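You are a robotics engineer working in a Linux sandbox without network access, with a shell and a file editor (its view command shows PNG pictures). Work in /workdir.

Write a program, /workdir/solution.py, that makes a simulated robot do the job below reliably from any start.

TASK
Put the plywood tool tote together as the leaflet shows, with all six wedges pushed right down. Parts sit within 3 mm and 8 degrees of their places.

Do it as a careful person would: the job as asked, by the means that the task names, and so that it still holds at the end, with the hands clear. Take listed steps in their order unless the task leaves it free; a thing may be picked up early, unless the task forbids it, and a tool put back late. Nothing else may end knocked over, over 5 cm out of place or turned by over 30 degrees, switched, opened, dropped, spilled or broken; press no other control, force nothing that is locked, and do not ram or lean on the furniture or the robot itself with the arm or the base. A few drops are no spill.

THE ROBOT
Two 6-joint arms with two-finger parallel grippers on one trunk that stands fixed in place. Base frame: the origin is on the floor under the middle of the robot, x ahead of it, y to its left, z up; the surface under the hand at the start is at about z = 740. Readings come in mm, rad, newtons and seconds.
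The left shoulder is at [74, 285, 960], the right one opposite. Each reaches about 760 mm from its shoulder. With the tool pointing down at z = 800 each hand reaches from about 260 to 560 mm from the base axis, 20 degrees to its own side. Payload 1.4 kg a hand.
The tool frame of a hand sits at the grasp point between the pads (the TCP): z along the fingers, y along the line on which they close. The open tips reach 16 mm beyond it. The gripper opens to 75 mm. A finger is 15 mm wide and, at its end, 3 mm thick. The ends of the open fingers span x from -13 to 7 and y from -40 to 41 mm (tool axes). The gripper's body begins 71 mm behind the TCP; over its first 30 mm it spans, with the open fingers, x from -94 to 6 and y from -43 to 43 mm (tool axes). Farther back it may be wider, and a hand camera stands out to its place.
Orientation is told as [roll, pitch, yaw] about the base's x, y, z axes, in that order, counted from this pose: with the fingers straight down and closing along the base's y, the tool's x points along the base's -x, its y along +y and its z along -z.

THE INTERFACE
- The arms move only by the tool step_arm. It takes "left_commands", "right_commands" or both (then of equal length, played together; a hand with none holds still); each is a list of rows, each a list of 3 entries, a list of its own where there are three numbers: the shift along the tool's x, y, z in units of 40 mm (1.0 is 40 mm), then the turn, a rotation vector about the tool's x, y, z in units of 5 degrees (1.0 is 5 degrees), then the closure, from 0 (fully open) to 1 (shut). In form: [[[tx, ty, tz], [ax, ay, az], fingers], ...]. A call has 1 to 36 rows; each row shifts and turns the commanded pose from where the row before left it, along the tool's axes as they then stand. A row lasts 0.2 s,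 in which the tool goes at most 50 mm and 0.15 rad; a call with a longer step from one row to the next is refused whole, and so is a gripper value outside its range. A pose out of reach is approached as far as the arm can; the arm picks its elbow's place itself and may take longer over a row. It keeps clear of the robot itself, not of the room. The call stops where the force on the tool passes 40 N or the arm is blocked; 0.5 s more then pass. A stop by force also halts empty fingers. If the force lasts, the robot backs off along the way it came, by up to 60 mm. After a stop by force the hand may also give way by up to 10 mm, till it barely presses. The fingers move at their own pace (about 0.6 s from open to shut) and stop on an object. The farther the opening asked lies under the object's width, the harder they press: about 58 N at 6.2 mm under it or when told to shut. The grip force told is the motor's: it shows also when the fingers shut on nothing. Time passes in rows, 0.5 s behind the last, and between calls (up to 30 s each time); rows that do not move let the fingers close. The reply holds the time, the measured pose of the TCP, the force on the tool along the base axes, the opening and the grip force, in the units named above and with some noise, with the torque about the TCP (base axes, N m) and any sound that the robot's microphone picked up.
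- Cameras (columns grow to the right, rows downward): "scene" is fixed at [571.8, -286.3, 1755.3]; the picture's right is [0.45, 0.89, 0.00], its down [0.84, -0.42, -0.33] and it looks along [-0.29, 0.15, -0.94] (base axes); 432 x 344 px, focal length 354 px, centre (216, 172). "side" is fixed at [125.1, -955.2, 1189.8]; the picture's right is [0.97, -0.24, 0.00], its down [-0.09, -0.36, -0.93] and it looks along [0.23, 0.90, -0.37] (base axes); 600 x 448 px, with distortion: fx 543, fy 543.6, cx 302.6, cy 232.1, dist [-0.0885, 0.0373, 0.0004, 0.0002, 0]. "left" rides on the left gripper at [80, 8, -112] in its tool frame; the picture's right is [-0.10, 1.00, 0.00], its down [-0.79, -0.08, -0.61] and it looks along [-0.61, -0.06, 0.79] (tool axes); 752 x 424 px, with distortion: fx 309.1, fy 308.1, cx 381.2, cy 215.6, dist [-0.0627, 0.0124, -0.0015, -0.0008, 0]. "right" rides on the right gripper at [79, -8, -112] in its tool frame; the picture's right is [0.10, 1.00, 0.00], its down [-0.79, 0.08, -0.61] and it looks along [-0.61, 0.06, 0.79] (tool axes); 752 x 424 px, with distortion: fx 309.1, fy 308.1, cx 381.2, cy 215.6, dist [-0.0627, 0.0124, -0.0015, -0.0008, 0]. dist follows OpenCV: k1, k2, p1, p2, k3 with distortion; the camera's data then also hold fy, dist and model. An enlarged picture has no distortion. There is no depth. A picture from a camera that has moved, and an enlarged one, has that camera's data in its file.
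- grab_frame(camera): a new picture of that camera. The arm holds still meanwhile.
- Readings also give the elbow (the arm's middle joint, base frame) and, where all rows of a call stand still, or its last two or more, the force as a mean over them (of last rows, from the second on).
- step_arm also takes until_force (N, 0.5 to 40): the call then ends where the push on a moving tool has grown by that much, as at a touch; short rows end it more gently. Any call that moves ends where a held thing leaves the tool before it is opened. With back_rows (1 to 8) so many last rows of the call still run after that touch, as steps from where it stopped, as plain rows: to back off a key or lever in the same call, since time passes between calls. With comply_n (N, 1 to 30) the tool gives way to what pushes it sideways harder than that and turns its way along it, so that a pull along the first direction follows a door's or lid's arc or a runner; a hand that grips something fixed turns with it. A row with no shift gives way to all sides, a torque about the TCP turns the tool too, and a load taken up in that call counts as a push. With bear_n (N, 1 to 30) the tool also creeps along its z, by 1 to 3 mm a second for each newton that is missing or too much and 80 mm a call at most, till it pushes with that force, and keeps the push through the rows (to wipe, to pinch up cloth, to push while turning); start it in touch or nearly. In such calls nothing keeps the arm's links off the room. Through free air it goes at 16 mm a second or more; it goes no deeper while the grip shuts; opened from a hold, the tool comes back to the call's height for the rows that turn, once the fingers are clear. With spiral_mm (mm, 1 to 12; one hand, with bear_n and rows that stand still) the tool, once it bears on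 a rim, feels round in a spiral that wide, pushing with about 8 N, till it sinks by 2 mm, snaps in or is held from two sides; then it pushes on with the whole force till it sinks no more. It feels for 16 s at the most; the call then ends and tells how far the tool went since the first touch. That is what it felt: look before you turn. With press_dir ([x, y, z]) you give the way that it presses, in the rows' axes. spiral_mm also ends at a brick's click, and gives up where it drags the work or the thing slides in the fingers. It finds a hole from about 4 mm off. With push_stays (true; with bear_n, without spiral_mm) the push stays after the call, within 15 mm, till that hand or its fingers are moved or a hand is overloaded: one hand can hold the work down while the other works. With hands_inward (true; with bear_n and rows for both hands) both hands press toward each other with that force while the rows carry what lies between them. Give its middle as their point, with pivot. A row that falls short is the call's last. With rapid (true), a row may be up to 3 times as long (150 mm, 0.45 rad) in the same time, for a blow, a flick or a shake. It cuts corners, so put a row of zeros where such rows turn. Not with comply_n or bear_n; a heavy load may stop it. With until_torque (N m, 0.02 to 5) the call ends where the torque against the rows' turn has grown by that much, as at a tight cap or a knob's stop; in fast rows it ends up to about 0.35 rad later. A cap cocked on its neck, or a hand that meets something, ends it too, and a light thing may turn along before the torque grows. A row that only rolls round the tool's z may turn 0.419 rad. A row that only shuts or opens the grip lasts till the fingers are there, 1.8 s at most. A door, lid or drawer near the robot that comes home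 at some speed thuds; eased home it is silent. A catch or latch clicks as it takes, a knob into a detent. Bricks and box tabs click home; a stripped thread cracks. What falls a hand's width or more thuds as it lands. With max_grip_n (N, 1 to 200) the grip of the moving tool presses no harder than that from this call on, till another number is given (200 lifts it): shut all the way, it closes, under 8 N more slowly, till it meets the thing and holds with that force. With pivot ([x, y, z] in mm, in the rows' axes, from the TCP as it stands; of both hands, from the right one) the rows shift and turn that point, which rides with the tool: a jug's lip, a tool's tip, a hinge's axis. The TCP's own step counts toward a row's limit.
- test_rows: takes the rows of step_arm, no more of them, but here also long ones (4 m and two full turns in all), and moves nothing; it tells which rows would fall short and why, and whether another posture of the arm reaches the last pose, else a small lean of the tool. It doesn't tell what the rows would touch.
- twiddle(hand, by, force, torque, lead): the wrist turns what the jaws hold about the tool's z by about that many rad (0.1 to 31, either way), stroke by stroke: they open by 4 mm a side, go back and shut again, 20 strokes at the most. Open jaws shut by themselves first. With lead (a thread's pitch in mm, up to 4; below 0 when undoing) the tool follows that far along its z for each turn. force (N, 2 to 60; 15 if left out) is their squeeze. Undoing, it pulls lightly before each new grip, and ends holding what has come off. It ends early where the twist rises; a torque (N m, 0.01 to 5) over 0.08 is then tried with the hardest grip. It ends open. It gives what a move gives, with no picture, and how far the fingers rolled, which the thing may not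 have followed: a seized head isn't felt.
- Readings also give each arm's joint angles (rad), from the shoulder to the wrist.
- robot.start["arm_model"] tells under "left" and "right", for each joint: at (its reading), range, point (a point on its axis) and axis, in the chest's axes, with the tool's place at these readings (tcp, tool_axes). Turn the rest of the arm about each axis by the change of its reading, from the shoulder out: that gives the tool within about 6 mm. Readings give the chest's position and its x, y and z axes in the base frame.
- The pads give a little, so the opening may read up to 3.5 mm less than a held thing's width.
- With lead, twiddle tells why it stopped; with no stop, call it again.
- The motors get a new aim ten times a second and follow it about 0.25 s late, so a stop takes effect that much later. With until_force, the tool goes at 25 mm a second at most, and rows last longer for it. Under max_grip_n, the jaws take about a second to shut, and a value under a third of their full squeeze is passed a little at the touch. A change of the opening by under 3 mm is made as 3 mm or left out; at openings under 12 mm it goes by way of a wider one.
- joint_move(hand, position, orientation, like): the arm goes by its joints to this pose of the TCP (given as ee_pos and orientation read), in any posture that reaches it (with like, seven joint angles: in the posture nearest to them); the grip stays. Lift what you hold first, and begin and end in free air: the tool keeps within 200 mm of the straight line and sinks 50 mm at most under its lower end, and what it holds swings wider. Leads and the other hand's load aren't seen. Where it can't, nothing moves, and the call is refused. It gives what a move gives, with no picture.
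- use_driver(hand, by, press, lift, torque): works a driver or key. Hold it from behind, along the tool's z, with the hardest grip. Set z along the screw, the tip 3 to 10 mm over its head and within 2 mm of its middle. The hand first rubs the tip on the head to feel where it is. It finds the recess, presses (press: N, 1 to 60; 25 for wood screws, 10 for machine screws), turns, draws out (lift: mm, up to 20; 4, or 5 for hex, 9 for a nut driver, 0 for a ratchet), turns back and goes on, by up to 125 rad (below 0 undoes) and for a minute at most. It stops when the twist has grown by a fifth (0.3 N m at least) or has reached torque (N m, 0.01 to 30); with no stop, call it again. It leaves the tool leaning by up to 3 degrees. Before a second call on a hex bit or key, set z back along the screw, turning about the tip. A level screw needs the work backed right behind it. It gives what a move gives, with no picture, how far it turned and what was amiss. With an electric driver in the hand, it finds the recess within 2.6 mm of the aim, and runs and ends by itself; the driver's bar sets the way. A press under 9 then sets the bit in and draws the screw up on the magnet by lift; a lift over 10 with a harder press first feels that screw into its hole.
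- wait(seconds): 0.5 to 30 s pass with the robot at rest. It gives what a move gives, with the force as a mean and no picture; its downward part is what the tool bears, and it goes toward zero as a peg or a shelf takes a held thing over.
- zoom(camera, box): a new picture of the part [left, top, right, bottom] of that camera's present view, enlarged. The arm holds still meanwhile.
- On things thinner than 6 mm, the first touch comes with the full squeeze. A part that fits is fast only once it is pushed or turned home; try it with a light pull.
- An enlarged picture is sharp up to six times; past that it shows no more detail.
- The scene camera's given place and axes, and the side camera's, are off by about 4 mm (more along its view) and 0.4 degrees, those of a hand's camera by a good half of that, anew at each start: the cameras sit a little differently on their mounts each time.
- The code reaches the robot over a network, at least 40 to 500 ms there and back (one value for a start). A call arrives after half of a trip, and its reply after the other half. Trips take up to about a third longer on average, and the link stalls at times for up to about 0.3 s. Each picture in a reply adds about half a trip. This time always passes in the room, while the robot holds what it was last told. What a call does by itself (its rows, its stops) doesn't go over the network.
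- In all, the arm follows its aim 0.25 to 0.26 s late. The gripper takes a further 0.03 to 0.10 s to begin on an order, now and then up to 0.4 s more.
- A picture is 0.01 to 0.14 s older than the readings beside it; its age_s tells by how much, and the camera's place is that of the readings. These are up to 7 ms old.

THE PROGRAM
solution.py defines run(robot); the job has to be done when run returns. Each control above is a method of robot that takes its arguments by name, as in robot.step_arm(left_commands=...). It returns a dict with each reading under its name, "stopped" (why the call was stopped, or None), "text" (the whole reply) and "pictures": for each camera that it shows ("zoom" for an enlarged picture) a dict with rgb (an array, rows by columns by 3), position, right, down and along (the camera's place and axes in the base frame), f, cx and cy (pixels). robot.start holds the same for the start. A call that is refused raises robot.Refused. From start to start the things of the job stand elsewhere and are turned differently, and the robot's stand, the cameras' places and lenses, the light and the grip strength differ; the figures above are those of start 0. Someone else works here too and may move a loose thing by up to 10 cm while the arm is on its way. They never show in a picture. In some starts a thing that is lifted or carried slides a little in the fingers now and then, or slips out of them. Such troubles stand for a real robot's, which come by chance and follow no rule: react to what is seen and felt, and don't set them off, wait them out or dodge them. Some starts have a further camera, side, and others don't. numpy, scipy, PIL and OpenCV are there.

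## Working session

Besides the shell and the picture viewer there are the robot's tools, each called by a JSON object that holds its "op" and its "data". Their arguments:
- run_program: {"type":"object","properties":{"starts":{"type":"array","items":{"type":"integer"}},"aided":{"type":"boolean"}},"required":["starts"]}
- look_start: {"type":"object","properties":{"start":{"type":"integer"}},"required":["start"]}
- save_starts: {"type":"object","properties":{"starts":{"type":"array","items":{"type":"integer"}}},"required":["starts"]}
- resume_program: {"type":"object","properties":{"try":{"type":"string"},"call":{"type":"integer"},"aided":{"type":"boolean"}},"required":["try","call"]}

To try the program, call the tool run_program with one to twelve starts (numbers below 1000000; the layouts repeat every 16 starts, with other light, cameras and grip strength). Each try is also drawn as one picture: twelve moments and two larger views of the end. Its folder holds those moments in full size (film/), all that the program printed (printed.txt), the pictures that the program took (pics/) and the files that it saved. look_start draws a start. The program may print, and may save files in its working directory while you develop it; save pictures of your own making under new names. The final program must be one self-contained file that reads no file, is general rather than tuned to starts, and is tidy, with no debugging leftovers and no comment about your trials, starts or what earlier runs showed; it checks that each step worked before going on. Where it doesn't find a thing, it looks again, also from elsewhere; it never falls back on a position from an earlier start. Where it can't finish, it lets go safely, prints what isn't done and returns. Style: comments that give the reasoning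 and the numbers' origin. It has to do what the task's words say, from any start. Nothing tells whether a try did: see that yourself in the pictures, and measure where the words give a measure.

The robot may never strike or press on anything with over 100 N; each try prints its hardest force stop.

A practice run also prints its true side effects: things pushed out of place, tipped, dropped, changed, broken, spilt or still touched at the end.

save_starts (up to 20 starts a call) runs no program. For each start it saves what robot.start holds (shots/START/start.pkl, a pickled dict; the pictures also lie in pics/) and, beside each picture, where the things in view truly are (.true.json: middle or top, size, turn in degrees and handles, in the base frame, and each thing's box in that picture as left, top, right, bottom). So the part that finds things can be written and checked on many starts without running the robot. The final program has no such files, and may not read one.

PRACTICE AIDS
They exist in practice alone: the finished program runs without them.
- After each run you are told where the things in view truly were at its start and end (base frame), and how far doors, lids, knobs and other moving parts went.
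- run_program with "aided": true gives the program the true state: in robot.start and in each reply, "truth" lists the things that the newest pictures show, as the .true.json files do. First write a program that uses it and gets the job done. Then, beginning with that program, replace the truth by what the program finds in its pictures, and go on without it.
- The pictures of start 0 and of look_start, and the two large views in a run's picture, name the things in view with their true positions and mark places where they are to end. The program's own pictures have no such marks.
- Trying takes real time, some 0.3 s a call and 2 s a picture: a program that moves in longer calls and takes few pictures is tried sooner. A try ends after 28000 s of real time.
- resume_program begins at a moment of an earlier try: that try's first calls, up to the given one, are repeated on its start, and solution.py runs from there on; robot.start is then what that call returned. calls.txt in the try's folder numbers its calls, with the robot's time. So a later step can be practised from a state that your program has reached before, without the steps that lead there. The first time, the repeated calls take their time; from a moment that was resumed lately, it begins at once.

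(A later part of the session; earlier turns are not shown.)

```bash
cd /workdir; cat src/j_work.py src/k_job.py
```

```text
# ---------------------------------------------------------------------------
# Taking a part and setting it in
# ---------------------------------------------------------------------------

IN_PLANE = np.array([1, 0, 1, 0, 1, 0])     # the pads square a part up; only these ways can it lie off between them


def offsets(part, way, up=0.0):
    """How far the part's key points lie short of their seat, and how they lie beside the way there."""
    gaps = apply(way.at(), way.keys) + up * Z - apply(part.T, way.keys)
    short = gaps @ way.direction()
    return short, gaps - np.outer(short, way.direction())


class Worker(Planner):
    # Seeing the part

    def views(self, arm, part, eyes, points, whole, get):
        """Pictures for placing a part: a wedge needs an enlarged one, the other parts fill the view as it is."""
        pictures = [get(arm.camera)] if whole or part.shape is not WEDGE else []
        if part.shape is WEDGE:
            pictures.append(get(arm.camera, corners_of([part]), 32))
        return pictures + [get(eye, points, 45) for eye in eyes]

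    def place(self, pictures, part, guesses):
        """Fits all that is in view. The part has few edges beside the rest, so it also gets a search of its own
        from each guess (a pose on its parent and its looseness) till one fits well; later ones have to do clearly better."""
        part.local, basis = guesses[0]
        fit = self.fit(pictures, {part: basis}, 3)
        best = joint = (fit.seen(part)[1] + 0.03, part.local)
        for k, (part.local, looseness) in enumerate(guesses):
            count, share = Fit(pictures, [part], self.hiders(), {part: looseness}, 4).seen(part)
            best = max(best, (share * (count > 0.6 * fit.seen(part)[0]) - 0.07 * k, part.local), key=lambda b: b[0])
            if best[0] > 0.8:
                break
        part.local = best[1]
        return fit if best is joint else self.fit(pictures, {part: basis / 3}, 1)

    def is_plausible(self, fit, bodies):
        """Where things are right, 60 % or more of their edges are found, and elsewhere some 30 %."""
        count, share = fit.seen(*bodies)
        return count < 12 or share > 0.42

    def check_seen(self, fit, bodies, name):
        if not self.is_plausible(fit, bodies):
            raise Trouble(f"the {name} is not where it should be")

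    def sight(self, arm, part, whole):
        """Places the hand and a part that it is about to take."""
        play = ((0.6, 0.4, 0.3), (1, 1, 2)) if part.shape is WEDGE else ((1, 0.3, 0), (0.1, 0, 0.2))
        pictures = self.views(arm, part, [], None, whole, self.picture)
        fit = self.fit(pictures, {part: loose(*play, part.T)} if part.parent else {}, 3)
        if part.shape is WEDGE and not self.is_plausible(fit, [part]):
            self.lose(part)
        self.check_seen(fit, [part], part.name)

    def in_hand(self, arm, slip):
        """How a held part may lie between the pads: it slides by slip mm and swings about the fingertips.
        The bar, held by two edges, may also roll."""
        part = arm.held
        basis = loose((slip, 0.3, slip), (0.6, 1.5 * slip, 0.7), arm.hand.T, apply(arm.hand.T, FINGERTIP * Z) - part.T[:3, 3])
        return np.hstack([basis, loose(0, (3 * slip, 0, 0), part.T)]) if arm.grasp["width"] > 21 else basis

    def watch(self, arm, eyes=(), points=None, whole=False, slip=0.8):
        """Places the held part and what is round it, by the hand's own camera and the other eyes."""
        part, meant = arm.held, arm.grasp["T"]
        if not arm.has_hold():
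            raise Trouble(f"the {part.name} has slipped out")
        off = difference(inv(arm.lie @ meant), np.eye(4))
        local = arm.lie if part.shape is BAR else inv(meant @ twisted(np.eye(4), off * IN_PLANE))
        pictures = self.views(arm, part, eyes, points, whole, self.picture)
        fit = self.place(pictures, part, [(local, self.in_hand(arm, slip)), (local, self.in_hand(arm, 5))])
        # The hand's own camera gives the same picture each time, with the same error in depth, which mustn't add up.
        if eyes or norm(apply(part.local, part.shape.corners) - apply(local, part.shape.corners), axis=1).max() > 2:
            arm.lie = part.local
        say("     in hand", (difference(inv(part.local @ meant), np.eye(4)) / SHIFT_TURN).round(1), fit.seen(part))
        return fit

    def inspect(self, arm, part, seat, eyes=()):
        """Places a part that has been let go, as it was left or in its seat. Returns whether it is right in."""
        way = seat.facing(part)
        gap = min(norm(way.at()[:3, 3] - part.T[:3, 3]), 20)
        basis = loose(1 + np.abs(way.direction()) * gap / 3, 1.5 + gap / 3)
        points = self.focus(way, part, 0)
        if sum(self.count_seen(p, part) for p in self.views(arm, part, eyes, points, False, self.imagined)) < 20:
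            self.hand_view(arm, apply(part.T, part.shape.outline), 150)
        pictures = self.views(arm, part, eyes, points, False, self.picture)
        seated = way.local if part.parent else way.at()
        fit = self.place(pictures, part, [(part.local, basis), (seated, loose(1, 1.5))])
        short, beside = offsets(part, way)
        say("   left at", short.round(1), (beside @ way.on.T[:3, :3]).round(1).tolist(),
            (difference(part.T, way.at())[3:] @ way.on.T[:3, :3] / DEG).round(1), fit.seen(part))
        if not fit.agrees([part], 10, 0.42):
            seat.part = None
            self.lose(part)
            raise Trouble(f"the {part.name} hasn't stayed where it was put")
        # Well within the task's 3 mm and 8 degrees; a wedge has to be down to what a picture can tell.
        return (short.max() < (1.0 if part.shape is WEDGE else 1.8) and short.min() > -3 and
                norm(beside, axis=1).max() < 2.8 and norm(difference(part.T, way.at())[3:]) < 6 * DEG)

    def focus(self, way, part, gate):
        """What an enlarged picture has to show of the part and its seat."""
        keys = np.vstack([apply(way.at(short), way.keys) for short in (gate - 16, gate + 10)])
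        return np.vstack([keys - 40 * Z, keys + 25 * Z]) if part.shape is BAR else np.vstack([keys, corners_of([part])])

    # Taking

    def make_room(self, arm, hands):
        """Sends the other arm away if it is near any of these poses."""
        angles = np.array([arm.angles(T) for T in hands])
        if not arm.other.busy and self.room(arm, angles, arm.other.bodies, table=False).min() < 28:
            self.park(arm.other)

    def withdraw(self, arm):
        """Takes the hand out of a tight place, by the way that was noted on going in."""
        way_out, arm.way_out, arm.busy = arm.way_out, None, False
        if way_out is not None:
            if arm.push.any():
                arm.relax()
            must(arm.line(way_out, 10, 0.5))

    def take(self, arm, part, grasp, lift):
        def hand(back=0.0):
            return backed(part.T @ grasp["T"], back)

        def slip():
            return inv(hand()) @ arm.hand.T

        def miss():
            return np.abs((apply(slip(), FINGERTIP * Z) - FINGERTIP * Z) / (2.0, 1.5, 2.5)).max()

        arm.opening, arm.grasp = grasp["width"] + GAPE, grasp
        self.make_room(arm, [hand(), hand(grasp["depth"])])
        self.travel(arm, arm.angles(hand(grasp["depth"] + HOVER)))
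        self.sight(arm, part, True)
        if self.rate_taking(arm, part, np.array([grasp]), 1.0)[0] == np.inf:
            raise Trouble(f"the {part.name} can't be taken as planned")
        arm.way_out = hand(grasp["depth"] + HOVER)
        must(arm.line(hand(grasp["depth"] + 3), 15, 1.0, 3))
        self.sight(arm, part, False)
        for _ in range(2):
            must(arm.settle(hand(), miss))
            self.sight(arm, part, False)
            say("take miss", round(miss(), 2), difference(slip(), np.eye(4)) / SHIFT_TURN)
            if miss() < 1.2:
                break
        off = difference(slip(), np.eye(4)) * IN_PLANE
        arm.set_opening(0)
        say("gap", arm.gap)
        if not arm.has_hold() or arm.gap > grasp["width"] + 2:
            arm.set_opening(grasp["width"] + GAPE)
            raise Trouble(f"the fingers have missed the {part.name}")
        part.parent, part.local, part.home = arm.hand, inv(grasp["T"] @ twisted(np.eye(4), off)), None
        arm.held, arm.lie, arm.way_out = part, part.local, None
        if lift:
            must(arm.line(shifted(arm.hand.T, lift * Z), 6, 0.6))
        self.watch(arm, slip=3.0 if grasp["width"] > 21 else 1.0)

    # Setting in

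    def best_way(self, arm, seat):
        """The way into the seat that suits the part as it really lies in the hand, or None."""
        grasp = np.array([arm.grasp])
        grasp["T"] = inv(arm.held.local)
        for allow in (0.0, 1.0):
            best = (np.inf, None)
            for way in seat.ways():
                if way.cost < best[0]:
                    best = min(best, (self.rate_seating(arm, arm.held, way, grasp, allow)[0], way), key=lambda b: b[0])
            if best[1]:
                return best[1]
        return None

    def bring(self, arm, seat):
        """Carries the held part to just before its seat, with a look from higher up on the way in case
        someone has moved things. Returns the way in, or None if there is none with this grip."""
        def waiting(way, up):
            return shifted(way.at(way.depth + 15), up * Z + (1 + up / 20) * way.aside()) @ inv(arm.held.local)

        way = self.best_way(arm, seat)
        if way is None or seat.part is arm.held:        # the latter is in its seat already, but not right in
            return way
        self.make_room(arm, [waiting(way, 0), way.at(way.left) @ inv(arm.held.local)])
        for up in (60, 85, 40):
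            q = arm.reach(waiting(way, up), 2)
            if spare(q) > 0 and self.room(arm, q, self.obstacles(arm, other=False))[0] > 15:
                self.travel(arm, q)
                self.check_seen(self.watch(arm, whole=True), self.group(seat.on), seat.on.name)
                way = self.best_way(arm, seat)
                break
        if way:
            self.travel(arm, arm.angles(waiting(way, 0)))
            arm.way_out = waiting(way, 0)
        return way

    def footholds(self, arm, margin):
        """Angles that have the shut fingertips 18 mm over the floor, between its feet. Room between
        the ends is scarce, so the poses with the best margin(angles) are varied over a few rounds."""
        low, high = np.array([(-np.pi, 0, -np.pi, -60, -48), (np.pi, 60 * DEG, np.pi, 60, 48)])
        numbers = self.random.uniform(low, high, (1500, 5))
        for _ in range(4):
            azimuth, lean, spin, x, y = numbers.T
            T = np.tile(np.eye(4), (len(x), 1, 1))
            T[:, :3, :3] = Rotation.from_euler("ZYZ", np.c_[azimuth, np.pi - lean, spin]).as_matrix()
            T[:, :3, 3] = apply(self.floor.T, np.c_[x, y, np.full(len(x), DECK_Z + 18)])
            q = arm.reach(backed(T, FINGERTIP))
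            able = spare(q) > 10 * DEG
            if not able.any():
                return q[able]
            q, margins = q[able], margin(q[able])
            best = numbers[able][np.argsort(-np.minimum(margins, 4))[:40]]
            numbers = np.clip(np.repeat(best, 8, 0) + self.random.normal(0, 0.04 * (high - low), (8 * len(best), 5)), low - (9, 0, 9, 0, 0), high + (9, 0, 9, 0, 0))
        return q

    def helper_for(self, arm, way, gate):
        """Brings the other hand to where its camera best shows how the held part meets the gate. For an end
        it also holds the floor down, which is too light to stay put. Returns the further cameras to use."""
        part, other, holds = arm.held, arm.other, way.kind == "end"
        across = np.eye(3) - 0.7 * np.outer(way.direction(), way.direction())

        def doubt():
            pictures = self.views(arm, part, [other.camera], self.focus(way, part, gate), True, self.imagined)
            shown = self.in_view(pictures)
            fit = Fit(pictures, shown, self.hiders(), self.freedoms(pictures, shown, {part: self.in_hand(arm, 2)}), 0)
            spreads = fit.doubt_between(part, way.on, apply(part.T, way.keys), fit.foreseen())
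            return np.sqrt(np.linalg.eigvalsh(across @ spreads @ across).max())

        def margin(qs):
            centres, radii = other.balls(qs, other.opening)
            apart = clearance(centres, radii, ghosts, 50, table=False).min(1)
            return np.minimum(clearance(centres, radii, bodies).min(1) - (11 if holds else 25), (apart - 30) / 2)

        if way.kind not in ("end", "side", "divider", "bar", "wedge"):     # the other seats are roomy
            return []
        ghosts = []     # the working arm all along its way
        for short in np.linspace(way.left, gate + 15, 2 + int(gate / 80)):
            arm.show(arm.angles(way.at(short) @ inv(part.local)))
            ghosts += [Body("", body.shape, body.T) for body in arm.bodies + [part]]
        arm.show(arm.q, arm.aim - arm.q)
        bodies, other.opening = self.obstacles(other), 0 if holds else 75
        middle = self.focus(way, part, gate).mean(0)
        options = self.footholds(other, margin) if holds else self.viewpoints(other, middle, 200, 460, 15)
        q = self.best_of(other, options, lambda qs: margin(qs) > 0, lambda: 8 * doubt(), 20)
        if q is None:
            say("no helper")
            self.park(other)
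            return [self.scene]
        self.travel(other, q)
        self.fit([self.picture(other.camera)], tries=3)
        say("doubt with other", doubt())
        if holds:
            height = apply(inv(self.floor.T), apply(other.hand.T, FINGERTIP * Z))[2] - DECK_Z
            other.busy, other.way_out = True, shifted(other.hand.T, 8 * Z)
            down = shifted(other.hand.T, -height * Z)
            must(other.line(down, 6))
            must(other.line(down, force=-14 * Z, shake=0.5, calm=3))
        return [other.camera]

    def feed(self, arm, way):
        """Lines the held part up before each gate, eases it through, and pushes it home. Returns the further cameras used."""
        part = arm.held
        up = 4.0 * (way.kind == "end")      # an end is lined up clear of the table, where nothing drags it

        def hand(short, aside=0.0 * Z):
            return shifted(way.at(short), aside) @ inv(part.local)

        def miss():
            beside = offsets(part, way, up)[1] * (1, 1, 0.3 if up else 1)
            return norm(beside, axis=1).max() / (1.6 if part.shape in (BAR, END) else 1.2)

        def look(gate, whole=False):
            fit = self.watch(arm, eyes, self.focus(way, part, gate), whole)
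            self.check_seen(fit, self.group(way.on), way.on.name)
            short, beside = offsets(part, way)
            say("   at", short.round(1), (beside @ way.on.T[:3, :3]).round(1).tolist(),
                (difference(part.T, way.at())[3:] @ way.on.T[:3, :3] / DEG).round(1), "bias", (arm.bias / DEG).round(1))
            return short.max()

        def push(short, newtons, aside=0.0 * Z, pace=4):
            point = apply(way.at(short), way.keys).mean(0)
            must(arm.line(hand(short, aside), pace, 1.0, 3, newtons * way.direction() - 3 * Z * bool(up), point))

        def passes(gate):
            for _ in range(3):
                must(arm.settle(hand(gate + 6, up * Z), miss))
                look(gate)
                if miss() < 1:
                    break
            if up:
                must(arm.line(hand(gate + 7, -1.5 * Z), 3, 0.8, 2))
                push(gate + 7, 0)
            aside = np.zeros(3)
            for _ in range(2):
                push(max(gate - 14, way.left), 4 if up else 0, aside, 4 if up else 3)
                if look(gate) < max(gate - 6, way.left + 2.5):
                    return True
                # It has met the rim; sliding on it toward the opening often lets it drop in.
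                aside = np.clip(1.2 * offsets(part, way)[1].mean(0), -6, 6)
            return False

        arm.busy = True
        gates = [gate for gate in way.gates if way.left + 3 < gate < offsets(part, way)[0].max() + 6]
        eyes = self.helper_for(arm, way, (gates + [0])[0])
        look((gates + [0])[0], True)
        for gate in gates:
            if way.kind == "bar" and gate != gates[0]:
                must(arm.line(hand(gate + 20), 10, 0.8))
                eyes = self.helper_for(arm, way, gate)
                look(gate)
            if not any(passes(gate) for _ in range(4)):
                raise Trouble(f"the {part.name} doesn't go in")
        beyond = 0.0
        for newtons in [] if way.left else way.pushes:
            push(-beyond, newtons)
            short = look(0)
            if (-1.0 if part.shape is BAR else -np.inf) < short < 1.0:
                break
            beyond += short * (part.shape is BAR)       # it has no stop, and friction holds it back
        arm.relax()
        return eyes

    def let_go(self, arm, way):
        part = arm.held
        part.ride_on(None if way.kind == "table" else way.on)
        arm.held, arm.way_out = None, backed(arm.hand.T, arm.grasp["depth"] + 15)
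        arm.set_opening(arm.grasp["width"] + GAPE)
        self.withdraw(arm)

    def press(self, part, seat, newtons):
        """Presses the middle of the part's top down with shut fingertips. Returns the arm that did."""
        way, top = seat.facing(part), np.array([0, 0, part.shape.high[2]])
        turns = Rotation.from_euler("ZYZ", self.random.uniform((-np.pi, 130 * DEG, -np.pi), (np.pi, np.pi, np.pi), (900, 3))).as_matrix()
        # Leaning fingertips touch with the lowest side of their 12 x 6 mm end.
        touch = np.c_[np.tanh(-4 * turns[:, 2, :2]) * (5, 2.5) - (0.7, 0), np.full(len(turns), FINGERTIP)]

        def hands(T, up):
            poses = np.tile(np.eye(4), (len(turns), 1, 1))
            poses[:, :3, :3], poses[:, :3, 3] = turns, apply(T, top) + up * Z - (turns @ touch[..., None])[..., 0]
            return poses

        costs = []
        for arm in self.arms:
            stages = [(hands(way.at(), 3), 0.0), (hands(part.T, 25), 0.0)]
            costs.append(self.rate(arm, stages, self.obstacles(arm, [part], other=False), 0.3) + 3 * (1 + turns[:, 2, 2]) +
                         0.1 * np.nan_to_num(travel_time(arm.reach(stages[1][0]), arm.q)))
        which, k = np.unravel_index(np.argmin(costs), (2, len(turns)))
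        if costs[which][k] == np.inf:
            raise Trouble(f"no hand can press on the {part.name}")
        arm = self.arms[which]
        say("PRESS", arm.side, newtons, "lean", round(angle_between(turns[k, :, 2], -Z) / DEG), round(costs[which][k], 1))
        arm.opening = 0
        self.make_room(arm, [hands(part.T, 0)[k]])
        self.travel(arm, arm.angles(hands(part.T, 25)[k]))
        self.inspect(arm, part, seat)
        arm.way_out, over = hands(part.T, 30)[k], hands(part.T, 5)[k]
        must(arm.settle(over, lambda: norm((arm.hand.T @ (*touch[k], 1) - over @ (*touch[k], 1))[:2]) / 1.5))
        must(arm.line(hands(part.T, 0)[k], 3, 0.8))
        for force in (2, newtons):
            must(arm.line(hands(way.at(), 0)[k], 4, 0.8, 3, -force * Z, apply(way.at(), top)))
        self.withdraw(arm)
        return arm


# ---------------------------------------------------------------------------
# The whole job
# ---------------------------------------------------------------------------

class Job(Worker):
    def places_to_put_back(self, part):
        if part.shape is WEDGE:
            return self.hole_seats() + self.table_seats(WEDGE_LIES)
        if part.shape is BAR:
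            return self.rest_seats()
        slots = [Seat("holder", part.shape, holder, pose((0, HOLDER_SLOTS[part.shape], 9))) for holder in self.of(HOLDER)]
        return [slot for slot in slots if not any(other.parent is slot.on for other in self.of(part.shape))]

    def take_next(self):
        part, seat, cost, arm, grasp, way = self.next_move()
        say("=====", seat.kind, seat.local[:3, 3].round(), "part", part.T[:3, 3].round(), arm.side, round(cost, 1), "left", way.left, "ask", way.cost,
            "lean", round(angle_between((way.at() @ grasp["T"])[:3, 2], -Z) / DEG), "w", grasp["width"])
        arm.goal, arm.tries = seat, 0
        self.take(arm, part, grasp, 66 if part.parent is self.floor and part.shape is not WEDGE else 32)

    def set_down(self, arm):
        """Puts what the arm holds into the seat that it is meant for or, failing that, back where it can be taken anew."""
        part, arm.tries = arm.held, arm.tries + 1
        for seat in [arm.goal] * (arm.tries <= 2) + self.places_to_put_back(part):
            way = self.bring(arm, seat)
            if way:
                break
        else:
            raise Trouble(f"the {part.name} can't be put anywhere")
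        say("  way", way.kind, "left", way.left, "ask", way.cost)
        eyes = self.feed(arm, way)
        self.let_go(arm, way)
        builds = any(seat in step for step in self.steps)
        seat.part, seat.tries = part if builds else None, seat.tries * (seat.part is part)
        right_in = self.inspect(arm, part, seat, eyes)
        self.withdraw(arm.other)
        if builds and right_in and not (way.left and part.shape is WEDGE):      # that one hasn't been pushed yet
            part.home = seat.facing(part).local
        if seat.kind == "block" and not right_in and offsets(part, seat.facing(part))[0].max() > 4:
            self.inspect(self.press(part, seat, 4), part, seat)

    def drive_home(self, seat):
        """Works on a part that is in its seat but not right in. If that is of no use, it is taken out again."""
        part, seat.tries = seat.part, seat.tries + 1
        if seat.kind in ("end", "bar"):
            plan = self.plan([part], [seat], 0.6).get((part, seat))
            if plan is None or seat.tries > 3:
                raise Trouble(f"the {part.name} can't be pushed right in")
            _, arm, grasp, _ = plan
            arm.goal, arm.tries = seat, 0
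            self.take(arm, part, grasp, 0)
        elif seat.tries > len(seat.pushes):
            seat.part = None
        elif self.inspect(self.press(part, seat, seat.pushes[seat.tries - 1]), part, seat):
            part.home = seat.facing(part).local

    def step(self):
        holding = [arm for arm in self.arms if arm.held]
        unfinished = [seat for seat in self.open_seats() if seat.part]
        if holding:
            self.set_down(holding[0])
        elif unfinished:
            self.drive_home(unfinished[0])
        elif self.doubted:
            say("DOUBTED", [(t.name, t.T[:3, 3].round()) for t in self.doubted])
            self.take_stock()
        else:
            self.take_next()

    def recover(self):
        """Gets the hands out of the work and looks at the whole bench again."""
        for arm in self.arms:
            if arm.held and not arm.has_hold():
                part, arm.held = arm.held, None
                self.lose(part)
        for arm in sorted(self.arms, key=lambda a: a.held is None):
            self.withdraw(arm)
        self.take_stock()
```

{"op": "run_program", "data": {"starts": [7,3,2,0]}}

```text
start 7: the program ran to its end; ended at 1247 s after 823 calls; force stops 0; side effects: tote wedge3 is still touched; picture: runs/027_start7/film.png
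truly, at the start (base frame, mm): tote floor middle [515.0, 58.0, 758.0], turned 93.0 degrees; handle bar middle [665.0, 26.0, 767.0], turned -86.0 degrees; tote end middle [492.0, 438.0, 824.0], turned 13.0 degrees; tote side middle [504.0, 384.0, 776.0], turned 13.0 degrees; tote divider middle [516.0, 330.0, 776.0], turned 13.0 degrees; tote end middle [528.0, -356.0, 824.0], turned 21.0 degrees; tote side middle [508.0, -305.0, 776.0], turned 21.0 degrees; tote divider middle [488.0, -253.0, 776.0], turned 21.0 degrees; wedge middle [371.0, 150.0, 770.0], turned -83.0 degrees; wedge middle [377.0, 105.0, 770.0], turned -83.0 degrees; wedge middle [382.0, 59.0, 770.0], turned -83.0 degrees; wedge middle [388.0, 13.0, 770.0], turned -83.0 degrees; wedge middle [393.0, -32.0, 770.0], turned -83.0 degrees; wedge middle [399.0, -78.0, 770.0], turned -83.0 degrees; wedge block middle [385.0, 36.0, 754.0], turned -83.0 degrees; left panel holder middle [504.0, 384.0, 752.0], turned -77.0 degrees
truly, at the end (base frame, mm): tote floor middle [522.0, -78.0, 758.0], turned 95.0 degrees; handle bar middle [522.0, -75.0, 866.0], turned -85.0 degrees; tote end middle [513.0, 27.0, 815.0], turned 5.0 degrees; tote side middle [577.0, -73.0, 803.0], turned -85.0 degrees; tote divider middle [519.0, -44.0, 803.0], turned 5.0 degrees; tote end middle [532.0, -182.0, 815.0], turned 5.0 degrees; tote side middle [467.0, -83.0, 803.0], turned 95.0 degrees; tote divider middle [525.0, -112.0, 803.0], turned 5.0 degrees; wedge middle [482.0, 35.0, 778.0], turned -85.0 degrees; wedge middle [542.0, 41.0, 778.0], turned -85.0 degrees; wedge middle [380.0, 59.0, 770.0], turned -83.0 degrees; wedge middle [537.0, -191.0, 897.0], turned -89.0 degrees; wedge middle [503.0, -196.0, 778.0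], turned -85.0 degrees; wedge middle [562.0, -191.0, 778.0], turned -85.0 degrees; right panel holder middle [508.0, -308.0, 752.0], turned -69.0 degrees; wedge block middle [383.0, 37.0, 754.0], turned -83.0 degrees
TROUBLE 390 the side doesn't go in
TROUBLE 593 the divider doesn't go in
TROUBLE 703 the floor is not where it should be
TROUBLE 823 the wedge doesn't go in
open: ['wedge', 'wedge']

start 3: the program ran to its end; ended at 909 s after 587 calls; force stops 0; side effects: none; picture: runs/027_start3/film.png
truly, at the start (base frame, mm): tote floor middle [363.0, 34.0, 758.0], turned 77.0 degrees; handle bar middle [505.0, 60.0, 767.0], turned -88.0 degrees; tote end middle [359.0, 442.0, 824.0], turned 4.0 degrees; tote side middle [362.0, 387.0, 776.0], turned 4.0 degrees; tote divider middle [366.0, 333.0, 776.0], turned 4.0 degrees; tote end middle [332.0, -348.0, 824.0], turned 6.0 degrees; tote side middle [326.0, -293.0, 776.0], turned 6.0 degrees; tote divider middle [320.0, -238.0, 776.0], turned 6.0 degrees; wedge middle [193.0, 167.0, 763.0], turned -171.0 degrees; wedge middle [191.0, 75.0, 763.0], turned -98.0 degrees; wedge middle [224.0, 119.0, 770.0], turned -89.0 degrees; wedge middle [225.0, 73.0, 770.0], turned -89.0 degrees; wedge middle [225.0, 27.0, 770.0], turned -89.0 degrees; wedge middle [225.0, -19.0, 770.0], turned -89.0 degrees; wedge block middle [224.0, 96.0, 754.0], turned -89.0 degrees; left panel holder middle [362.0, 387.0, 752.0], turned -86.0 degrees
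truly, at the end (base frame, mm): tote floor middle [360.0, 34.0, 758.0], turned 78.0 degrees; handle bar middle [359.0, 34.0, 866.0], turned -102.0 degrees; tote end middle [382.0, 137.0, 815.0], turned -12.0 degrees; tote side middle [414.0, 23.0, 803.0], turned -102.0 degrees; tote divider middle [366.0, 67.0, 803.0], turned -12.0 degrees; tote end middle [338.0, -68.0, 815.0], turned -12.0 degrees; tote side middle [305.0, 46.0, 803.0], turned 78.0 degrees; tote divider middle [352.0, 0.0, 803.0], turned -12.0 degrees; wedge middle [355.0, 154.0, 778.0], turned 77.0 degrees; wedge middle [413.0, 141.0, 778.0], turned -101.0 degrees; wedge middle [335.0, -79.0, 876.0], turned -101.0 degrees; wedge middle [307.0, -74.0, 778.0], turned -102.0 degrees; wedge middle [365.0, -86.0, 778.0], turned -102.0 degrees; wedge middle [383.0, 148.0, 876.0], turned -102.0 degrees
open: []

start 2: the program ran to its end; ended at 993 s after 570 calls; force stops 0; side effects: tote handle is still touched; picture: runs/027_start2/film.png
truly, at the start (base frame, mm): tote floor middle [516.0, 42.0, 758.0], turned -99.0 degrees; handle bar middle [644.0, 66.0, 767.0], turned -91.0 degrees; tote end middle [517.0, 422.0, 824.0], turned 1.0 degrees; tote side middle [518.0, 367.0, 776.0], turned 1.0 degrees; tote divider middle [520.0, 312.0, 776.0], turned 1.0 degrees; tote end middle [514.0, -370.0, 824.0], turned -1.0 degrees; tote side middle [515.0, -315.0, 776.0], turned -1.0 degrees; tote divider middle [515.0, -260.0, 776.0], turned -1.0 degrees; wedge middle [370.0, 145.0, 770.0], turned -90.0 degrees; wedge middle [336.0, 127.0, 763.0], turned 123.0 degrees; wedge middle [370.0, 53.0, 770.0], turned -90.0 degrees; wedge middle [370.0, 7.0, 770.0], turned -90.0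 degrees; wedge middle [404.0, -19.0, 763.0], turned -177.0 degrees; wedge middle [403.0, -108.0, 763.0], turned -58.0 degrees; wedge block middle [370.0, 30.0, 754.0], turned -90.0 degrees; left panel holder middle [518.0, 367.0, 752.0], turned -89.0 degrees
truly, at the end (base frame, mm): tote floor middle [513.0, 42.0, 758.0], turned -98.0 degrees; handle bar middle [91.0, 360.0, 1000.0], turned -67.0 degrees; tote end middle [527.0, 145.0, 815.0], turned -8.0 degrees; tote side middle [458.0, 49.0, 803.0], turned -98.0 degrees; tote divider middle [517.0, 75.0, 803.0], turned -8.0 degrees; tote end middle [499.0, -62.0, 815.0], turned -8.0 degrees; tote side middle [567.0, 34.0, 803.0], turned 82.0 degrees; tote divider middle [508.0, 7.0, 803.0], turned -8.0 degrees; wedge middle [499.0, 161.0, 778.0], turned 82.0 degrees; wedge middle [559.0, 153.0, 778.0], turned -98.0 degrees; wedge middle [366.0, 52.0, 770.0], turned -91.0 degrees; wedge middle [365.0, 7.0, 770.0], turned -91.0 degrees; wedge middle [527.0, -78.0, 778.0], turned -98.0 degrees; wedge middle [468.0, -70.0, 778.0], turned -98.0 degrees
TROUBLE 548 the bar can't be put anywhere
TROUBLE 556 the bar can't be put anywhere
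TROUBLE 563 the bar can't be put anywhere
TROUBLE 570 the bar can't be put anywhere
open: ['bar', 'bar']

start 0: the program ran to its end; ended at 617 s after 365 calls; force stops 0; side effects: tote wedge2 is still touched; picture: runs/027_start0/film.png
truly, at the start (base frame, mm): tote floor middle [372.0, -170.0, 758.0], turned -85.0 degrees; handle bar middle [495.0, -148.0, 767.0], turned -97.0 degrees; tote end middle [362.0, 258.0, 824.0], turned -12.0 degrees; tote side middle [350.0, 205.0, 776.0], turned -12.0 degrees; tote divider middle [338.0, 151.0, 776.0], turned -12.0 degrees; tote end middle [379.0, -508.0, 824.0], turned -9.0 degrees; tote side middle [387.0, -454.0, 776.0], turned -9.0 degrees; tote divider middle [396.0, -399.0, 776.0], turned -9.0 degrees; wedge middle [187.0, 28.0, 763.0], turned -118.0 degrees; wedge middle [252.0, -7.0, 763.0], turned -114.0 degrees; wedge middle [188.0, -106.0, 763.0], turned 28.0 degrees; wedge middle [220.0, -143.0, 770.0], turned -90.0 degrees; wedge middle [276.0, -216.0, 746.0], turned -10.0 degrees; wedge middle [220.0, -235.0, 770.0], turned -90.0 degrees; right panel holder middle [387.0, -454.0, 752.0], turned -99.0 degrees; wedge block middle [220.0, -120.0, 754.0], turned -90.0 degrees
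truly, at the end (base frame, mm): tote floor middle [371.0, -170.0, 758.0], turned -86.0 degrees; handle bar middle [495.0, -148.0, 767.0], turned -97.0 degrees; tote end middle [363.0, -65.0, 815.0], turned 5.0 degrees; tote side middle [350.0, 205.0, 776.0], turned -12.0 degrees; tote divider middle [338.0, 151.0, 776.0], turned -12.0 degrees; tote end middle [379.0, -275.0, 815.0], turned 4.0 degrees; tote side middle [389.0, -451.0, 776.0], turned -8.0 degrees; tote divider middle [396.0, -396.0, 776.0], turned -8.0 degrees; wedge middle [392.0, -52.0, 779.0], turned -85.0 degrees; wedge middle [219.0, -212.0, 770.0], turned -90.0 degrees; wedge middle [220.0, -30.0, 772.0], turned 90.0 degrees; wedge middle [219.0, -166.0, 770.0], turned -90.0 degrees; wedge middle [409.0, -284.0, 778.0], turned -85.0 degrees; wedge middle [219.0, -257.0, 770.0], turned -90.0 degrees; wedge block middle [219.0, -143.0, 754.0], turned -90.0 degrees; left panel holder middle [350.0, 205.0, 752.0], turned -102.0 degrees
TROUBLE 322 the hand has met something
TROUBLE 337 the hand has met something
TROUBLE 351 the hand has met something
TROUBLE 365 the hand has met something
open: ['wedge', 'wedge']
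```

```bash
cd /workdir; cat sl; cat lg; ./sl 027_start7 | head -150
```

```text
#!/bin/bash
# sl run [from] : very short log
W=130 /workdir/lg $1 ${2:-0} | grep -v -e "in hand" -e CHECKP -e " gap " -e "take miss" -e " way " | sed -e 's/\[\[/[/;s/\]\]/]/;s/doubt with other/d/' | awk '{ if ($0 ~ / at \[/ && $0 !~ /left at/) {s=$0; sub(/.* at /,"",s); sub(/\] .*/,"]",s); printf "%s", s} else if ($0 ~ /left at/) {s=$0; sub(/.*left at /,"",s); sub(/\] .*\(/,"] (",s); printf " left%s", s} else if ($0 ~ /\] d /) {s=$0; sub(/.*\] d /,"",s); printf " d%s ", s} else {printf "\n%s ", $0}}' | cut -c1-${C:-300}; echo
#!/bin/bash
# lg run [from-call] : short log
f=$(ls -d /workdir/runs/$1* | head -1)/log.txt
grep -v " fit " $f | grep -v " ran " | awk -v a=${2:-0} -F'[][ ]+' '($2+0>=a || $0 !~ /^\[/)' | cut -c1-${W:-150} | sed -e "s/  */ /g" -e "s/ bias.*//" -e "s/\(0\.[0-9][0-9]\)[0-9]*/\1/g"

[ 19 23.6] ===== end [-104. 0. 0.] part [ 522. -361. 749.] right 1.8 left 0 ask 0.0 lean 40 w 9.0  d0.29 [54.3 54.8][43.9 44. ][41.2 41.4][ 9.3 10.6][0.3 0.3] left[0. 0.2] (221, 0.87)
[ 61 88.1] ===== end [104. 0. 0.] part [485. 431. 749.] left 1.7 left 0 ask 0.0 lean 40 w 9.0  d0.26 [52.2 53.1][44.8 44.7][44.2 44.2][10.1 7.7][0.8 0.6] left[1.1 0.8] (224, 0.87)
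[ 102 145.9] DOUBTED [('end', array([514., -57., 740.]))] 
[ 120 180.6] ===== wedge [-116. 30. 36.] part [387. -37. 768.] right 4.6 left 0.0 ask 0.0 lean 40 w 16.0  d0.39 [43.6][30.1][6.6][-0.1] left[0.2] (45, 0.95)
[ 156 244.7] ===== wedge [116. -30. 36.] part [372. 101. 768.] left 4.3 left 0.0 ask 0.0 lean 35 w 16.0  d0.42 [41.9][24.8][26.6][20.8][9.9][-0.1] left[-0.4] (54, 1.0)
[ 199 312.4] DOUBTED [('wedge', array([364., 147., 768.]))] 
[ 215 337.0] ===== block [115. 0. 28.] part [520. 212. 761.] left 1.1 left 0.0 ask 0.0 lean 35 w 16.0 [43.1][27.2][7.4][0.] left[0.1] (38, 1.0)
[ 244 379.9] ===== wedge [-116. -30. 36.] part [394. -81. 768.] right 3.9 left 0.0 ask 0.0 lean 35 w 16.0  d1.544849583859468 [45.6][26.9][23.][27.8][6.5][-0.7] left[-0.5] (38, 1.0)
[ 283 437.0] ===== wedge [116. 30. 36.] part [362. 148. 768.] left 3.7 left 0.0 ask 0.0 lean 30 w 16.0  d0.41 [43.4][25.][26.2][10.2][-0.1] left[0.] (37, 1.0)
[ 324 499.3] ===== side [ 0. -56. 36.] part [498. 381. 749.] left 2.7 left 0 ask 0.0 lean 40 w 9.0  d0.32 [58.9 55. ][57.6 58. ][41.9 41.8][32.1 32.1][19.9 27.3][20.2 26.5][30. 29.1][24.8 26.2][24.5 26.4][34.3 34.8][29.1 31.4][28.4 31.3][38.5 38.3][25.2 26.6][25.3 27.4]
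[ 390 596.2] TROUBLE the side doesn't go in  d0.35 [58. 52.7][59.8 60.5][64.6 65.2][62.1 62.5][41.1 41.9][32.7 33.1][30.8 31. ][12.1 11.5][-0.1 0.5] left[-0.4 0.1] (225, 0.89)
[ 441 675.5] ===== side [ 0. 56. 36.] part [ 501. -309. 749.] right 1.6 left 0 ask 0.0 lean 30 w 9.0  d0.34 [58.3 63.3][64.4 64.2][59.7 59.5][44.7 43.7][32.8 32.7][14.8 14.6][ 0.1 -0. ] left[-0.1 0.3] (275, 0.87)
[ 488 749.2] ===== divider [-33. 0. 36.] part [ 483. -259. 749.] right 1.3 left 0 ask 0.0 lean 40 w 9.0  d0.33 [73.9 74.8][58.8 58.9][38.7 39.4][31.8 32.1][12. 12.3][0.1 0.2] left[-0.5 0.2] (149, 0.95)
[ 526 803.0] ===== divider [33. 0. 36.] part [511. 326. 749.] left 1.0 left 0 ask 0.0 lean 30 w 9.0  d0.38 [74.2 73.4][57.3 57.3][54.1 55.9][54.5 57.5][58.5 59.1][54.4 54.9][54.8 58.5][60. 60.6][60.5 60.9][59.8 59.6][54.6 55.8][55. 59.][60.3 60.6][54.7 57.2][54.7 58.5]
[ 593 900.9] TROUBLE the divider doesn't go in  d0.32 [72.9 72.5][59.2 59. ][43.9 44.7][34.1 34.5][33.3 33.9][32.1 32.1][11.2 11.5][-0.4 0. ] left[-0.3 -0.2] (155, 0.90)
[ 639 968.9] ===== bar [ 0. 0. 126.] part [659. 22. 767.] left 3.1 left 0 ask 0.0 lean 39 w 24.98981927460858  d0.65 [273.1][254.1][252.4][252.7][243.8][243.8][252.][243.8][243.9][252.4][253.1][239.3] d0.48 
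[ 703 1066.9] TROUBLE the floor is not where it should be  d0.50 [268.8][253.7][252.9][251.8][234.7] d0.42 [61.8][47.2][30.9][2.1][0.8] left[1.2] (164, 0.98)
[ 757 1158.3] ===== wedge [-116. 0. 8.] part [381. 10. 768.] right 3.8 left 8.2 ask 2.1 lean 28 w 12.0  d0.29 [44.9][27.1][21.][21.][26.6][21.1][21.3][28.3][26.][27.][21.1][21.2][27.4][21.][21.3]
[ 823 1246.7] TROUBLE the wedge doesn't go in 
```

```bash
cd /workdir; ./lg 027_start7 324 | grep -v "in hand" | head -120 | cut -c1-140
```

```text
[ 324 499.3] left at [0.] [[-0.2, 0.0, 0.0]] [-0.4 -0.4 -0.2] (37, 1.0)
[ 324 499.3] CHECKPOINT 324 cpu 87
[ 324 499.3] ===== side [ 0. -56. 36.] part [498. 381. 749.] left 2.7 left 0 ask 0.0 lean 40 w 9.0
[ 330 511.1] take miss 0.7 [-1.01 0.5 -1.76 -0.13 -0.11 0.1 ]
[ 331 512.9] gap 8.1
[ 333 515.0] CHECKPOINT 333 cpu 88
[ 337 525.2] way side left 0 ask 0.4
[ 339 529.1] doubt with other 0.32
[ 341 529.1] at [58.9 55. ] [[-7.7, -4.3, 0.1], [-7.8, -0.5, 0.0]] [ 1.6 -1. 1.1]
[ 346 537.8] at [57.6 58. ] [[-0.3, -0.3, 0.0], [-0.3, -0.2, 0.0]] [0.2 0.1 0. ]
[ 349 541.5] at [41.9 41.8] [[0.3, -0.0, 0.0], [0.3, -0.7, 0.0]] [-0.2 -0. -0.2]
[ 353 547.1] at [32.1 32.1] [[-0.4, -0.1, 0.0], [-0.4, -0.2, 0.0]] [ 0.2 0. -0. ]
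[ 356 550.9] at [19.9 27.3] [[1.7, 0.6, -0.0], [1.6, -0.2, 0.0]] [-0.1 2. -0.3]
[ 359 554.2] at [20.2 26.5] [[2.9, 0.5, -0.0], [2.8, -0.1, 0.0]] [-0.1 1.7 -0.2]
[ 364 562.3] at [30. 29.1] [[-0.8, -0.6, 0.0], [-0.8, -0.4, 0.0]] [ 0.2 -0.3 0.1]
[ 367 566.0] at [24.8 26.2] [[1.6, -0.2, 0.0], [1.6, -0.1, 0.0]] [-0.1 0.4 0. ]
[ 370 569.4] at [24.5 26.4] [[1.2, -0.1, 0.0], [1.1, -0.1, 0.0]] [-0.1 0.5 -0. ]
[ 374 575.0] at [34.3 34.8] [[-0.1, -0.3, 0.0], [-0.1, 0.1, -0.0]] [-0.3 0.1 0.1]
[ 377 579.0] at [29.1 31.4] [[2.0, -0.3, 0.0], [2.0, 0.1, -0.0]] [-0.4 0.7 0.1]
[ 380 582.7] at [28.4 31.3] [[1.3, -0.1, 0.0], [1.3, 0.1, -0.0]] [-0.6 0.8 0. ]
[ 384 588.3] at [38.5 38.3] [[-0.3, 0.5, -0.0], [-0.3, -0.1, 0.0]] [-0.3 -0.1 -0.2]
[ 387 592.5] at [25.2 26.6] [[1.4, 4.0, -0.1], [1.4, 5.3, -0.2]] [-1.4 0.4 0.3]
[ 390 596.2] at [25.3 27.4] [[0.2, 4.4, -0.2], [0.2, 4.4, -0.2]] [-2.7 0.6 -0. ]
[ 390 596.2] TROUBLE the side doesn't go in
[ 390 596.2] CHECKPOINT 390 cpu 97
[ 399 611.5] CHECKPOINT 399 cpu 98
[ 402 622.0] way side left 0 ask 0.4
[ 404 628.2] doubt with other 0.35
[ 406 628.2] at [58. 52.7] [[-7.7, -2.6, 0.1], [-7.7, -0.1, 0.0]] [ 1.1 -1.4 0.8]
[ 411 636.8] at [59.8 60.5] [[1.4, -0.2, 0.0], [1.4, 0.2, -0.0]] [0.1 0.2 0.1]
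[ 416 644.7] at [64.6 65.2] [[1.0, -0.4, 0.0], [1.0, -1.3, 0.0]] [-0.1 0.2 -0.2]
[ 419 648.0] at [62.1 62.5] [[0.7, -0.3, 0.0], [0.7, -0.6, 0.0]] [-0.1 0.1 -0.1]
[ 422 652.2] at [41.1 41.9] [[0.5, 0.3, -0.0], [0.5, -0.1, 0.0]] [-0.6 0.2 -0.1]
[ 427 660.0] at [32.7 33.1] [[1.7, 0.1, -0.0], [1.7, -0.6, 0.0]] [ 0. 0.1 -0.2]
[ 430 663.3] at [30.8 31. ] [[-0.3, -0.5, 0.0], [-0.3, -0.6, 0.0]] [ 0.1 0.1 -0. ]
[ 433 667.0] at [12.1 11.5] [[0.4, -0.3, 0.0], [0.4, -0.2, 0.0]] [ 0.2 -0.2 0. ]
[ 436 670.1] at [-0.1 0.5] [[0.4, -0.9, 0.0], [0.4, -1.0, 0.0]] [ 0.3 0.1 -0. ]
[ 441 675.5] left at [-0.4 0.1] [[0.3, 0.8, 0.0], [0.3, 0.9, 0.0]] [-1.5 0.1 0. ] (225, 0.89)
[ 441 675.5] CHECKPOINT 441 cpu 104
[ 441 675.5] ===== side [ 0. 56. 36.] part [ 501. -309. 749.] right 1.6 left 0 ask 0.0 lean 30 w 9.0
[ 449 690.5] take miss 0.31 [-0.19 0.3 0.78 -0.23 -0.02 -0.23]
[ 450 692.0] gap 8.4
[ 452 694.1] CHECKPOINT 452 cpu 105
[ 456 705.7] way side left 0 ask 0.0
[ 458 709.2] doubt with other 0.34
[ 460 709.2] at [58.3 63.3] [[5.7, 3.3, 0.0], [5.6, 1.0, 0.0]] [ 1. 1.4 -0.6]
[ 465 717.8] at [64.4 64.2] [[-1.0, 1.6, 0.0], [-1.0, 2.9, 0.0]] [-0.4 -0.1 0.3]
[ 469 723.8] at [59.7 59.5] [[0.7, -0.6, 0.0], [0.7, -0.4, 0.0]] [ 0. -0.1 0.1]
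[ 472 727.9] at [44.7 43.7] [[0.6, 0.4, 0.0], [0.6, 0.5, 0.0]] [-0.3 -0.3 0. ]
[ 477 736.2] at [32.8 32.7] [[0.7, 0.4, 0.0], [0.7, 0.3, 0.0]] [-0.2 -0. -0. ]
[ 480 740.3] at [14.8 14.6] [[-0.1, 0.3, 0.0], [-0.1, -0.2, 0.0]] [ 0. -0.1 -0.1]
[ 483 743.8] at [ 0.1 -0. ] [[0.5, -1.1, 0.0], [0.5, -1.2, 0.0]] [ 0.4 -0. -0. ]
[ 488 749.2] left at [-0.1 0.3] [[0.5, -1.1, 0.0], [0.5, -1.4, 0.0]] [ 0.2 0.1 -0.1] (275, 0.87)
[ 488 749.2] CHECKPOINT 488 cpu 113
[ 488 749.2] ===== divider [-33. 0. 36.] part [ 483. -259. 749.] right 1.3 left 0 ask 0.0 lean 40 w 9.0
[ 495 763.5] take miss 0.61 [-0.23 0.91 0.74 -0.02 -0.11 -0.03]
[ 496 765.1] gap 8.1
[ 498 767.2] CHECKPOINT 498 cpu 115
[ 501 773.1] way divider left 0 ask 0.0
[ 503 776.8] doubt with other 0.33
[ 505 776.8] at [73.9 74.8] [[3.3, 1.2, 0.0], [3.5, 1.2, 0.0]] [ 0.5 -0.3 0.1]
[ 509 783.0] at [58.8 58.9] [[-0.7, 0.5, 0.0], [-0.9, 0.5, 0.0]] [ 0.1 -0.2 -0.1]
[ 512 787.0] at [38.7 39.4] [[0.0, -0.3, 0.0], [-0.1, -0.3, 0.0]] [ 0.3 0.1 -0. ]
[ 515 790.4] at [31.8 32.1] [[0.4, -0.8, 0.0], [0.3, -0.8, 0.0]] [ 0.2 0. -0. ]
[ 518 794.5] at [12. 12.3] [[1.1, -1.0, 0.0], [0.9, -1.0, 0.0]] [ 0.2 0. -0.1]
[ 521 797.8] at [0.1 0.2] [[1.4, -1.1, 0.0], [0.7, -1.1, 0.0]] [ 0.1 0.1 -0.4]
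[ 526 803.0] left at [-0.5 0.2] [[1.7, -1.1, 0.0], [0.8, -1.0, 0.0]] [ 0.4 0.5 -0.4] (149, 0.95)
[ 526 803.0] CHECKPOINT 526 cpu 120
[ 526 803.0] ===== divider [33. 0. 36.] part [511. 326. 749.] left 1.0 left 0 ask 0.0 lean 30 w 9.0
[ 533 815.4] take miss 0.58 [ 0.74 0.88 1.21 0.04 0.07 -0.01]
[ 534 816.9] gap 8.1
[ 536 819.0] CHECKPOINT 536 cpu 121
[ 540 828.8] way divider left 0 ask 0.0
[ 542 831.7] doubt with other 0.38
[ 544 831.7] at [74.2 73.4] [[-0.4, -0.4, 0.0], [0.2, -0.4, 0.0]] [ 0.4 0.4 -0.3]
[ 549 840.5] at [57.3 57.3] [[-0.1, 0.2, 0.0], [-0.2, 0.2, 0.0]] [-0. -0.4 0.1]
[ 552 844.5] at [54.1 55.9] [[2.1, 3.6, 0.0], [2.8, 3.6, 0.0]] [-0.9 0.6 -0.4]
[ 555 848.3] at [54.5 57.5] [[2.4, 3.1, 0.0], [3.0, 3.1, 0.0]] [-1.5 1.4 -0.3]
[ 560 856.5] at [58.5 59.1] [[0.2, 0.8, 0.0], [0.1, 0.8, 0.0]] [-0.3 -0. 0. ]
[ 563 860.6] at [54.4 54.9] [[1.9, 3.2, 0.0], [2.4, 3.2, 0.0]] [-0.3 1.1 -0.3]
[ 566 864.2] at [54.8 58.5] [[2.0, 3.7, 0.0], [2.2, 3.6, 0.0]] [-1.9 1.6 -0.1]
[ 570 869.9] at [60. 60.6] [[-1.3, 0.6, 0.0], [-1.8, 0.6, 0.0]] [-0.3 -0.4 0.3]
[ 573 873.3] at [60.5 60.9] [[0.6, 1.4, 0.0], [0.4, 1.4, 0.0]] [-0.2 0.1 0.1]
[ 578 881.2] at [59.8 59.6] [[0.3, 0.0, 0.0], [0.6, 0.0, 0.0]] [ 0.1 0. -0.2]
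[ 581 885.3] at [54.6 55.8] [[3.7, 4.1, 0.0], [4.9, 4.0, 0.0]] [-0.6 1.1 -0.6]
[ 584 889.4] at [55. 59.] [[3.3, 5.3, 0.0], [3.1, 5.2, 0.0]] [-2.1 2. 0. ]
[ 587 893.0] at [60.3 60.6] [[0.4, 0.5, 0.0], [0.6, 0.5, 0.0]] [-0.2 0.1 -0.1]
[ 590 897.0] at [54.7 57.2] [[3.1, 4.2, 0.0], [4.3, 4.2, 0.0]] [-1.3 0.6 -0.6]
[ 593 900.9] at [54.7 58.5] [[3.1, 4.0, 0.0], [3.5, 4.0, 0.0]] [-2. 2.1 -0.2]
[ 593 900.9] TROUBLE the divider doesn't go in
[ 593 900.9] CHECKPOINT 593 cpu 132
[ 602 913.4] CHECKPOINT 602 cpu 133
[ 605 922.9] way divider left 0 ask 0.0
[ 607 928.4] doubt with other 0.32
[ 609 928.4] at [72.9 72.5] [[-2.1, 0.7, 0.0], [-2.3, 0.7, 0.0]] [ 0.2 -0.1 0.1]
[ 614 937.0] at [59.2 59. ] [[-0.1, 0.7, 0.0], [-0.3, 0.7, 0.0]] [0.1 0.1 0.1]
[ 617 941.0] at [43.9 44.7] [[1.4, -0.5, 0.0], [1.6, -0.5, 0.0]] [-0.5 0.3 -0.1]
[ 621 946.9] at [34.1 34.5] [[1.6, -0.5, 0.0], [2.1, -0.5, 0.0]] [-0.2 0.2 -0.3]
[ 624 950.4] at [33.3 33.9] [[1.2, -0.2, 0.0], [1.2, -0.2, 0.0]] [-0.3 0.1 -0. ]
[ 628 956.1] at [32.1 32.1] [[0.4, 0.1, 0.0], [0.6, 0.1, 0.0]] [-0. 0.1 -0.1]
[ 631 960.2] at [11.2 11.5] [[-1.2, -0.6, 0.0], [-1.2, -0.6, 0.0]] [-0.1 0.2 0. ]
[ 634 963.5] at [-0.4 0. ] [[-1.5, -0.7, 0.0], [-1.5, -0.7, 0.0]] [-0.2 -0.1 0. ]
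[ 639 968.9] left at [-0.3 -0.2] [[-1.4, -0.7, 0.0], [-1.4, -0.7, 0.0]] [-0. -0.3 -0. ] (155, 0.90)
[ 639 968.9] CHECKPOINT 639 cpu 140
[ 639 968.9] ===== bar [ 0. 0. 126.] part [659. 22. 767.] left 3.1 left 0 ask 0.0 lean 39 w 24.98981927460858
[ 647 986.0] take miss 2.59 [-1.14 3.83 1.34 -0.18 -0.28 -0.6 ]
[ 649 988.7] take miss 0.53 [ 0.32 0.76 -0.48 -0.14 0.04 0.08]
[ 650 990.1] gap 19.4
[ 652 992.2] CHECKPOINT 652 cpu 142
[ 653 1000.0] way bar left 0 ask 0.8
[ 655 1002.7] doubt with other 0.65
[ 657 1002.7] at [273.1] [[-0.0, 1.8, 11.7]] [-2.6 -3.6 -0.2]
[ 662 1011.3] at [254.1] [[-0.0, 0.2, 3.1]] [ 0.2 -0.3 0.2]
[ 667 1019.0] at [252.4] [[-0.0, -0.5, -2.2]] [-0.2 -0.1 -0.1]
[ 670 1022.1] at [252.7] [[-0.0, -0.2, -0.7]] [-0.1 -0.2 0. ]
[ 673 1025.9] at [243.8] [[-0.0, 1.2, 3.7]] [-0.4 -0.7 0.3]
[ 676 1029.0] at [243.8] [[-0.0, 2.8, 5.4]] [-0.8 -1.7 0.6]
[ 680 1034.6] at [252.] [[-0.0, -0.3, -0.4]] [ 0.2 0. -0.3]
[ 683 1038.3] at [243.8] [[-0.0, -0.6, 3.2]] [-0.3 -0.4 0.3]
[ 686 1041.7] at [243.9] [[0.0, 2.5, 5.9]] [-1. -1.2 0.6]
```

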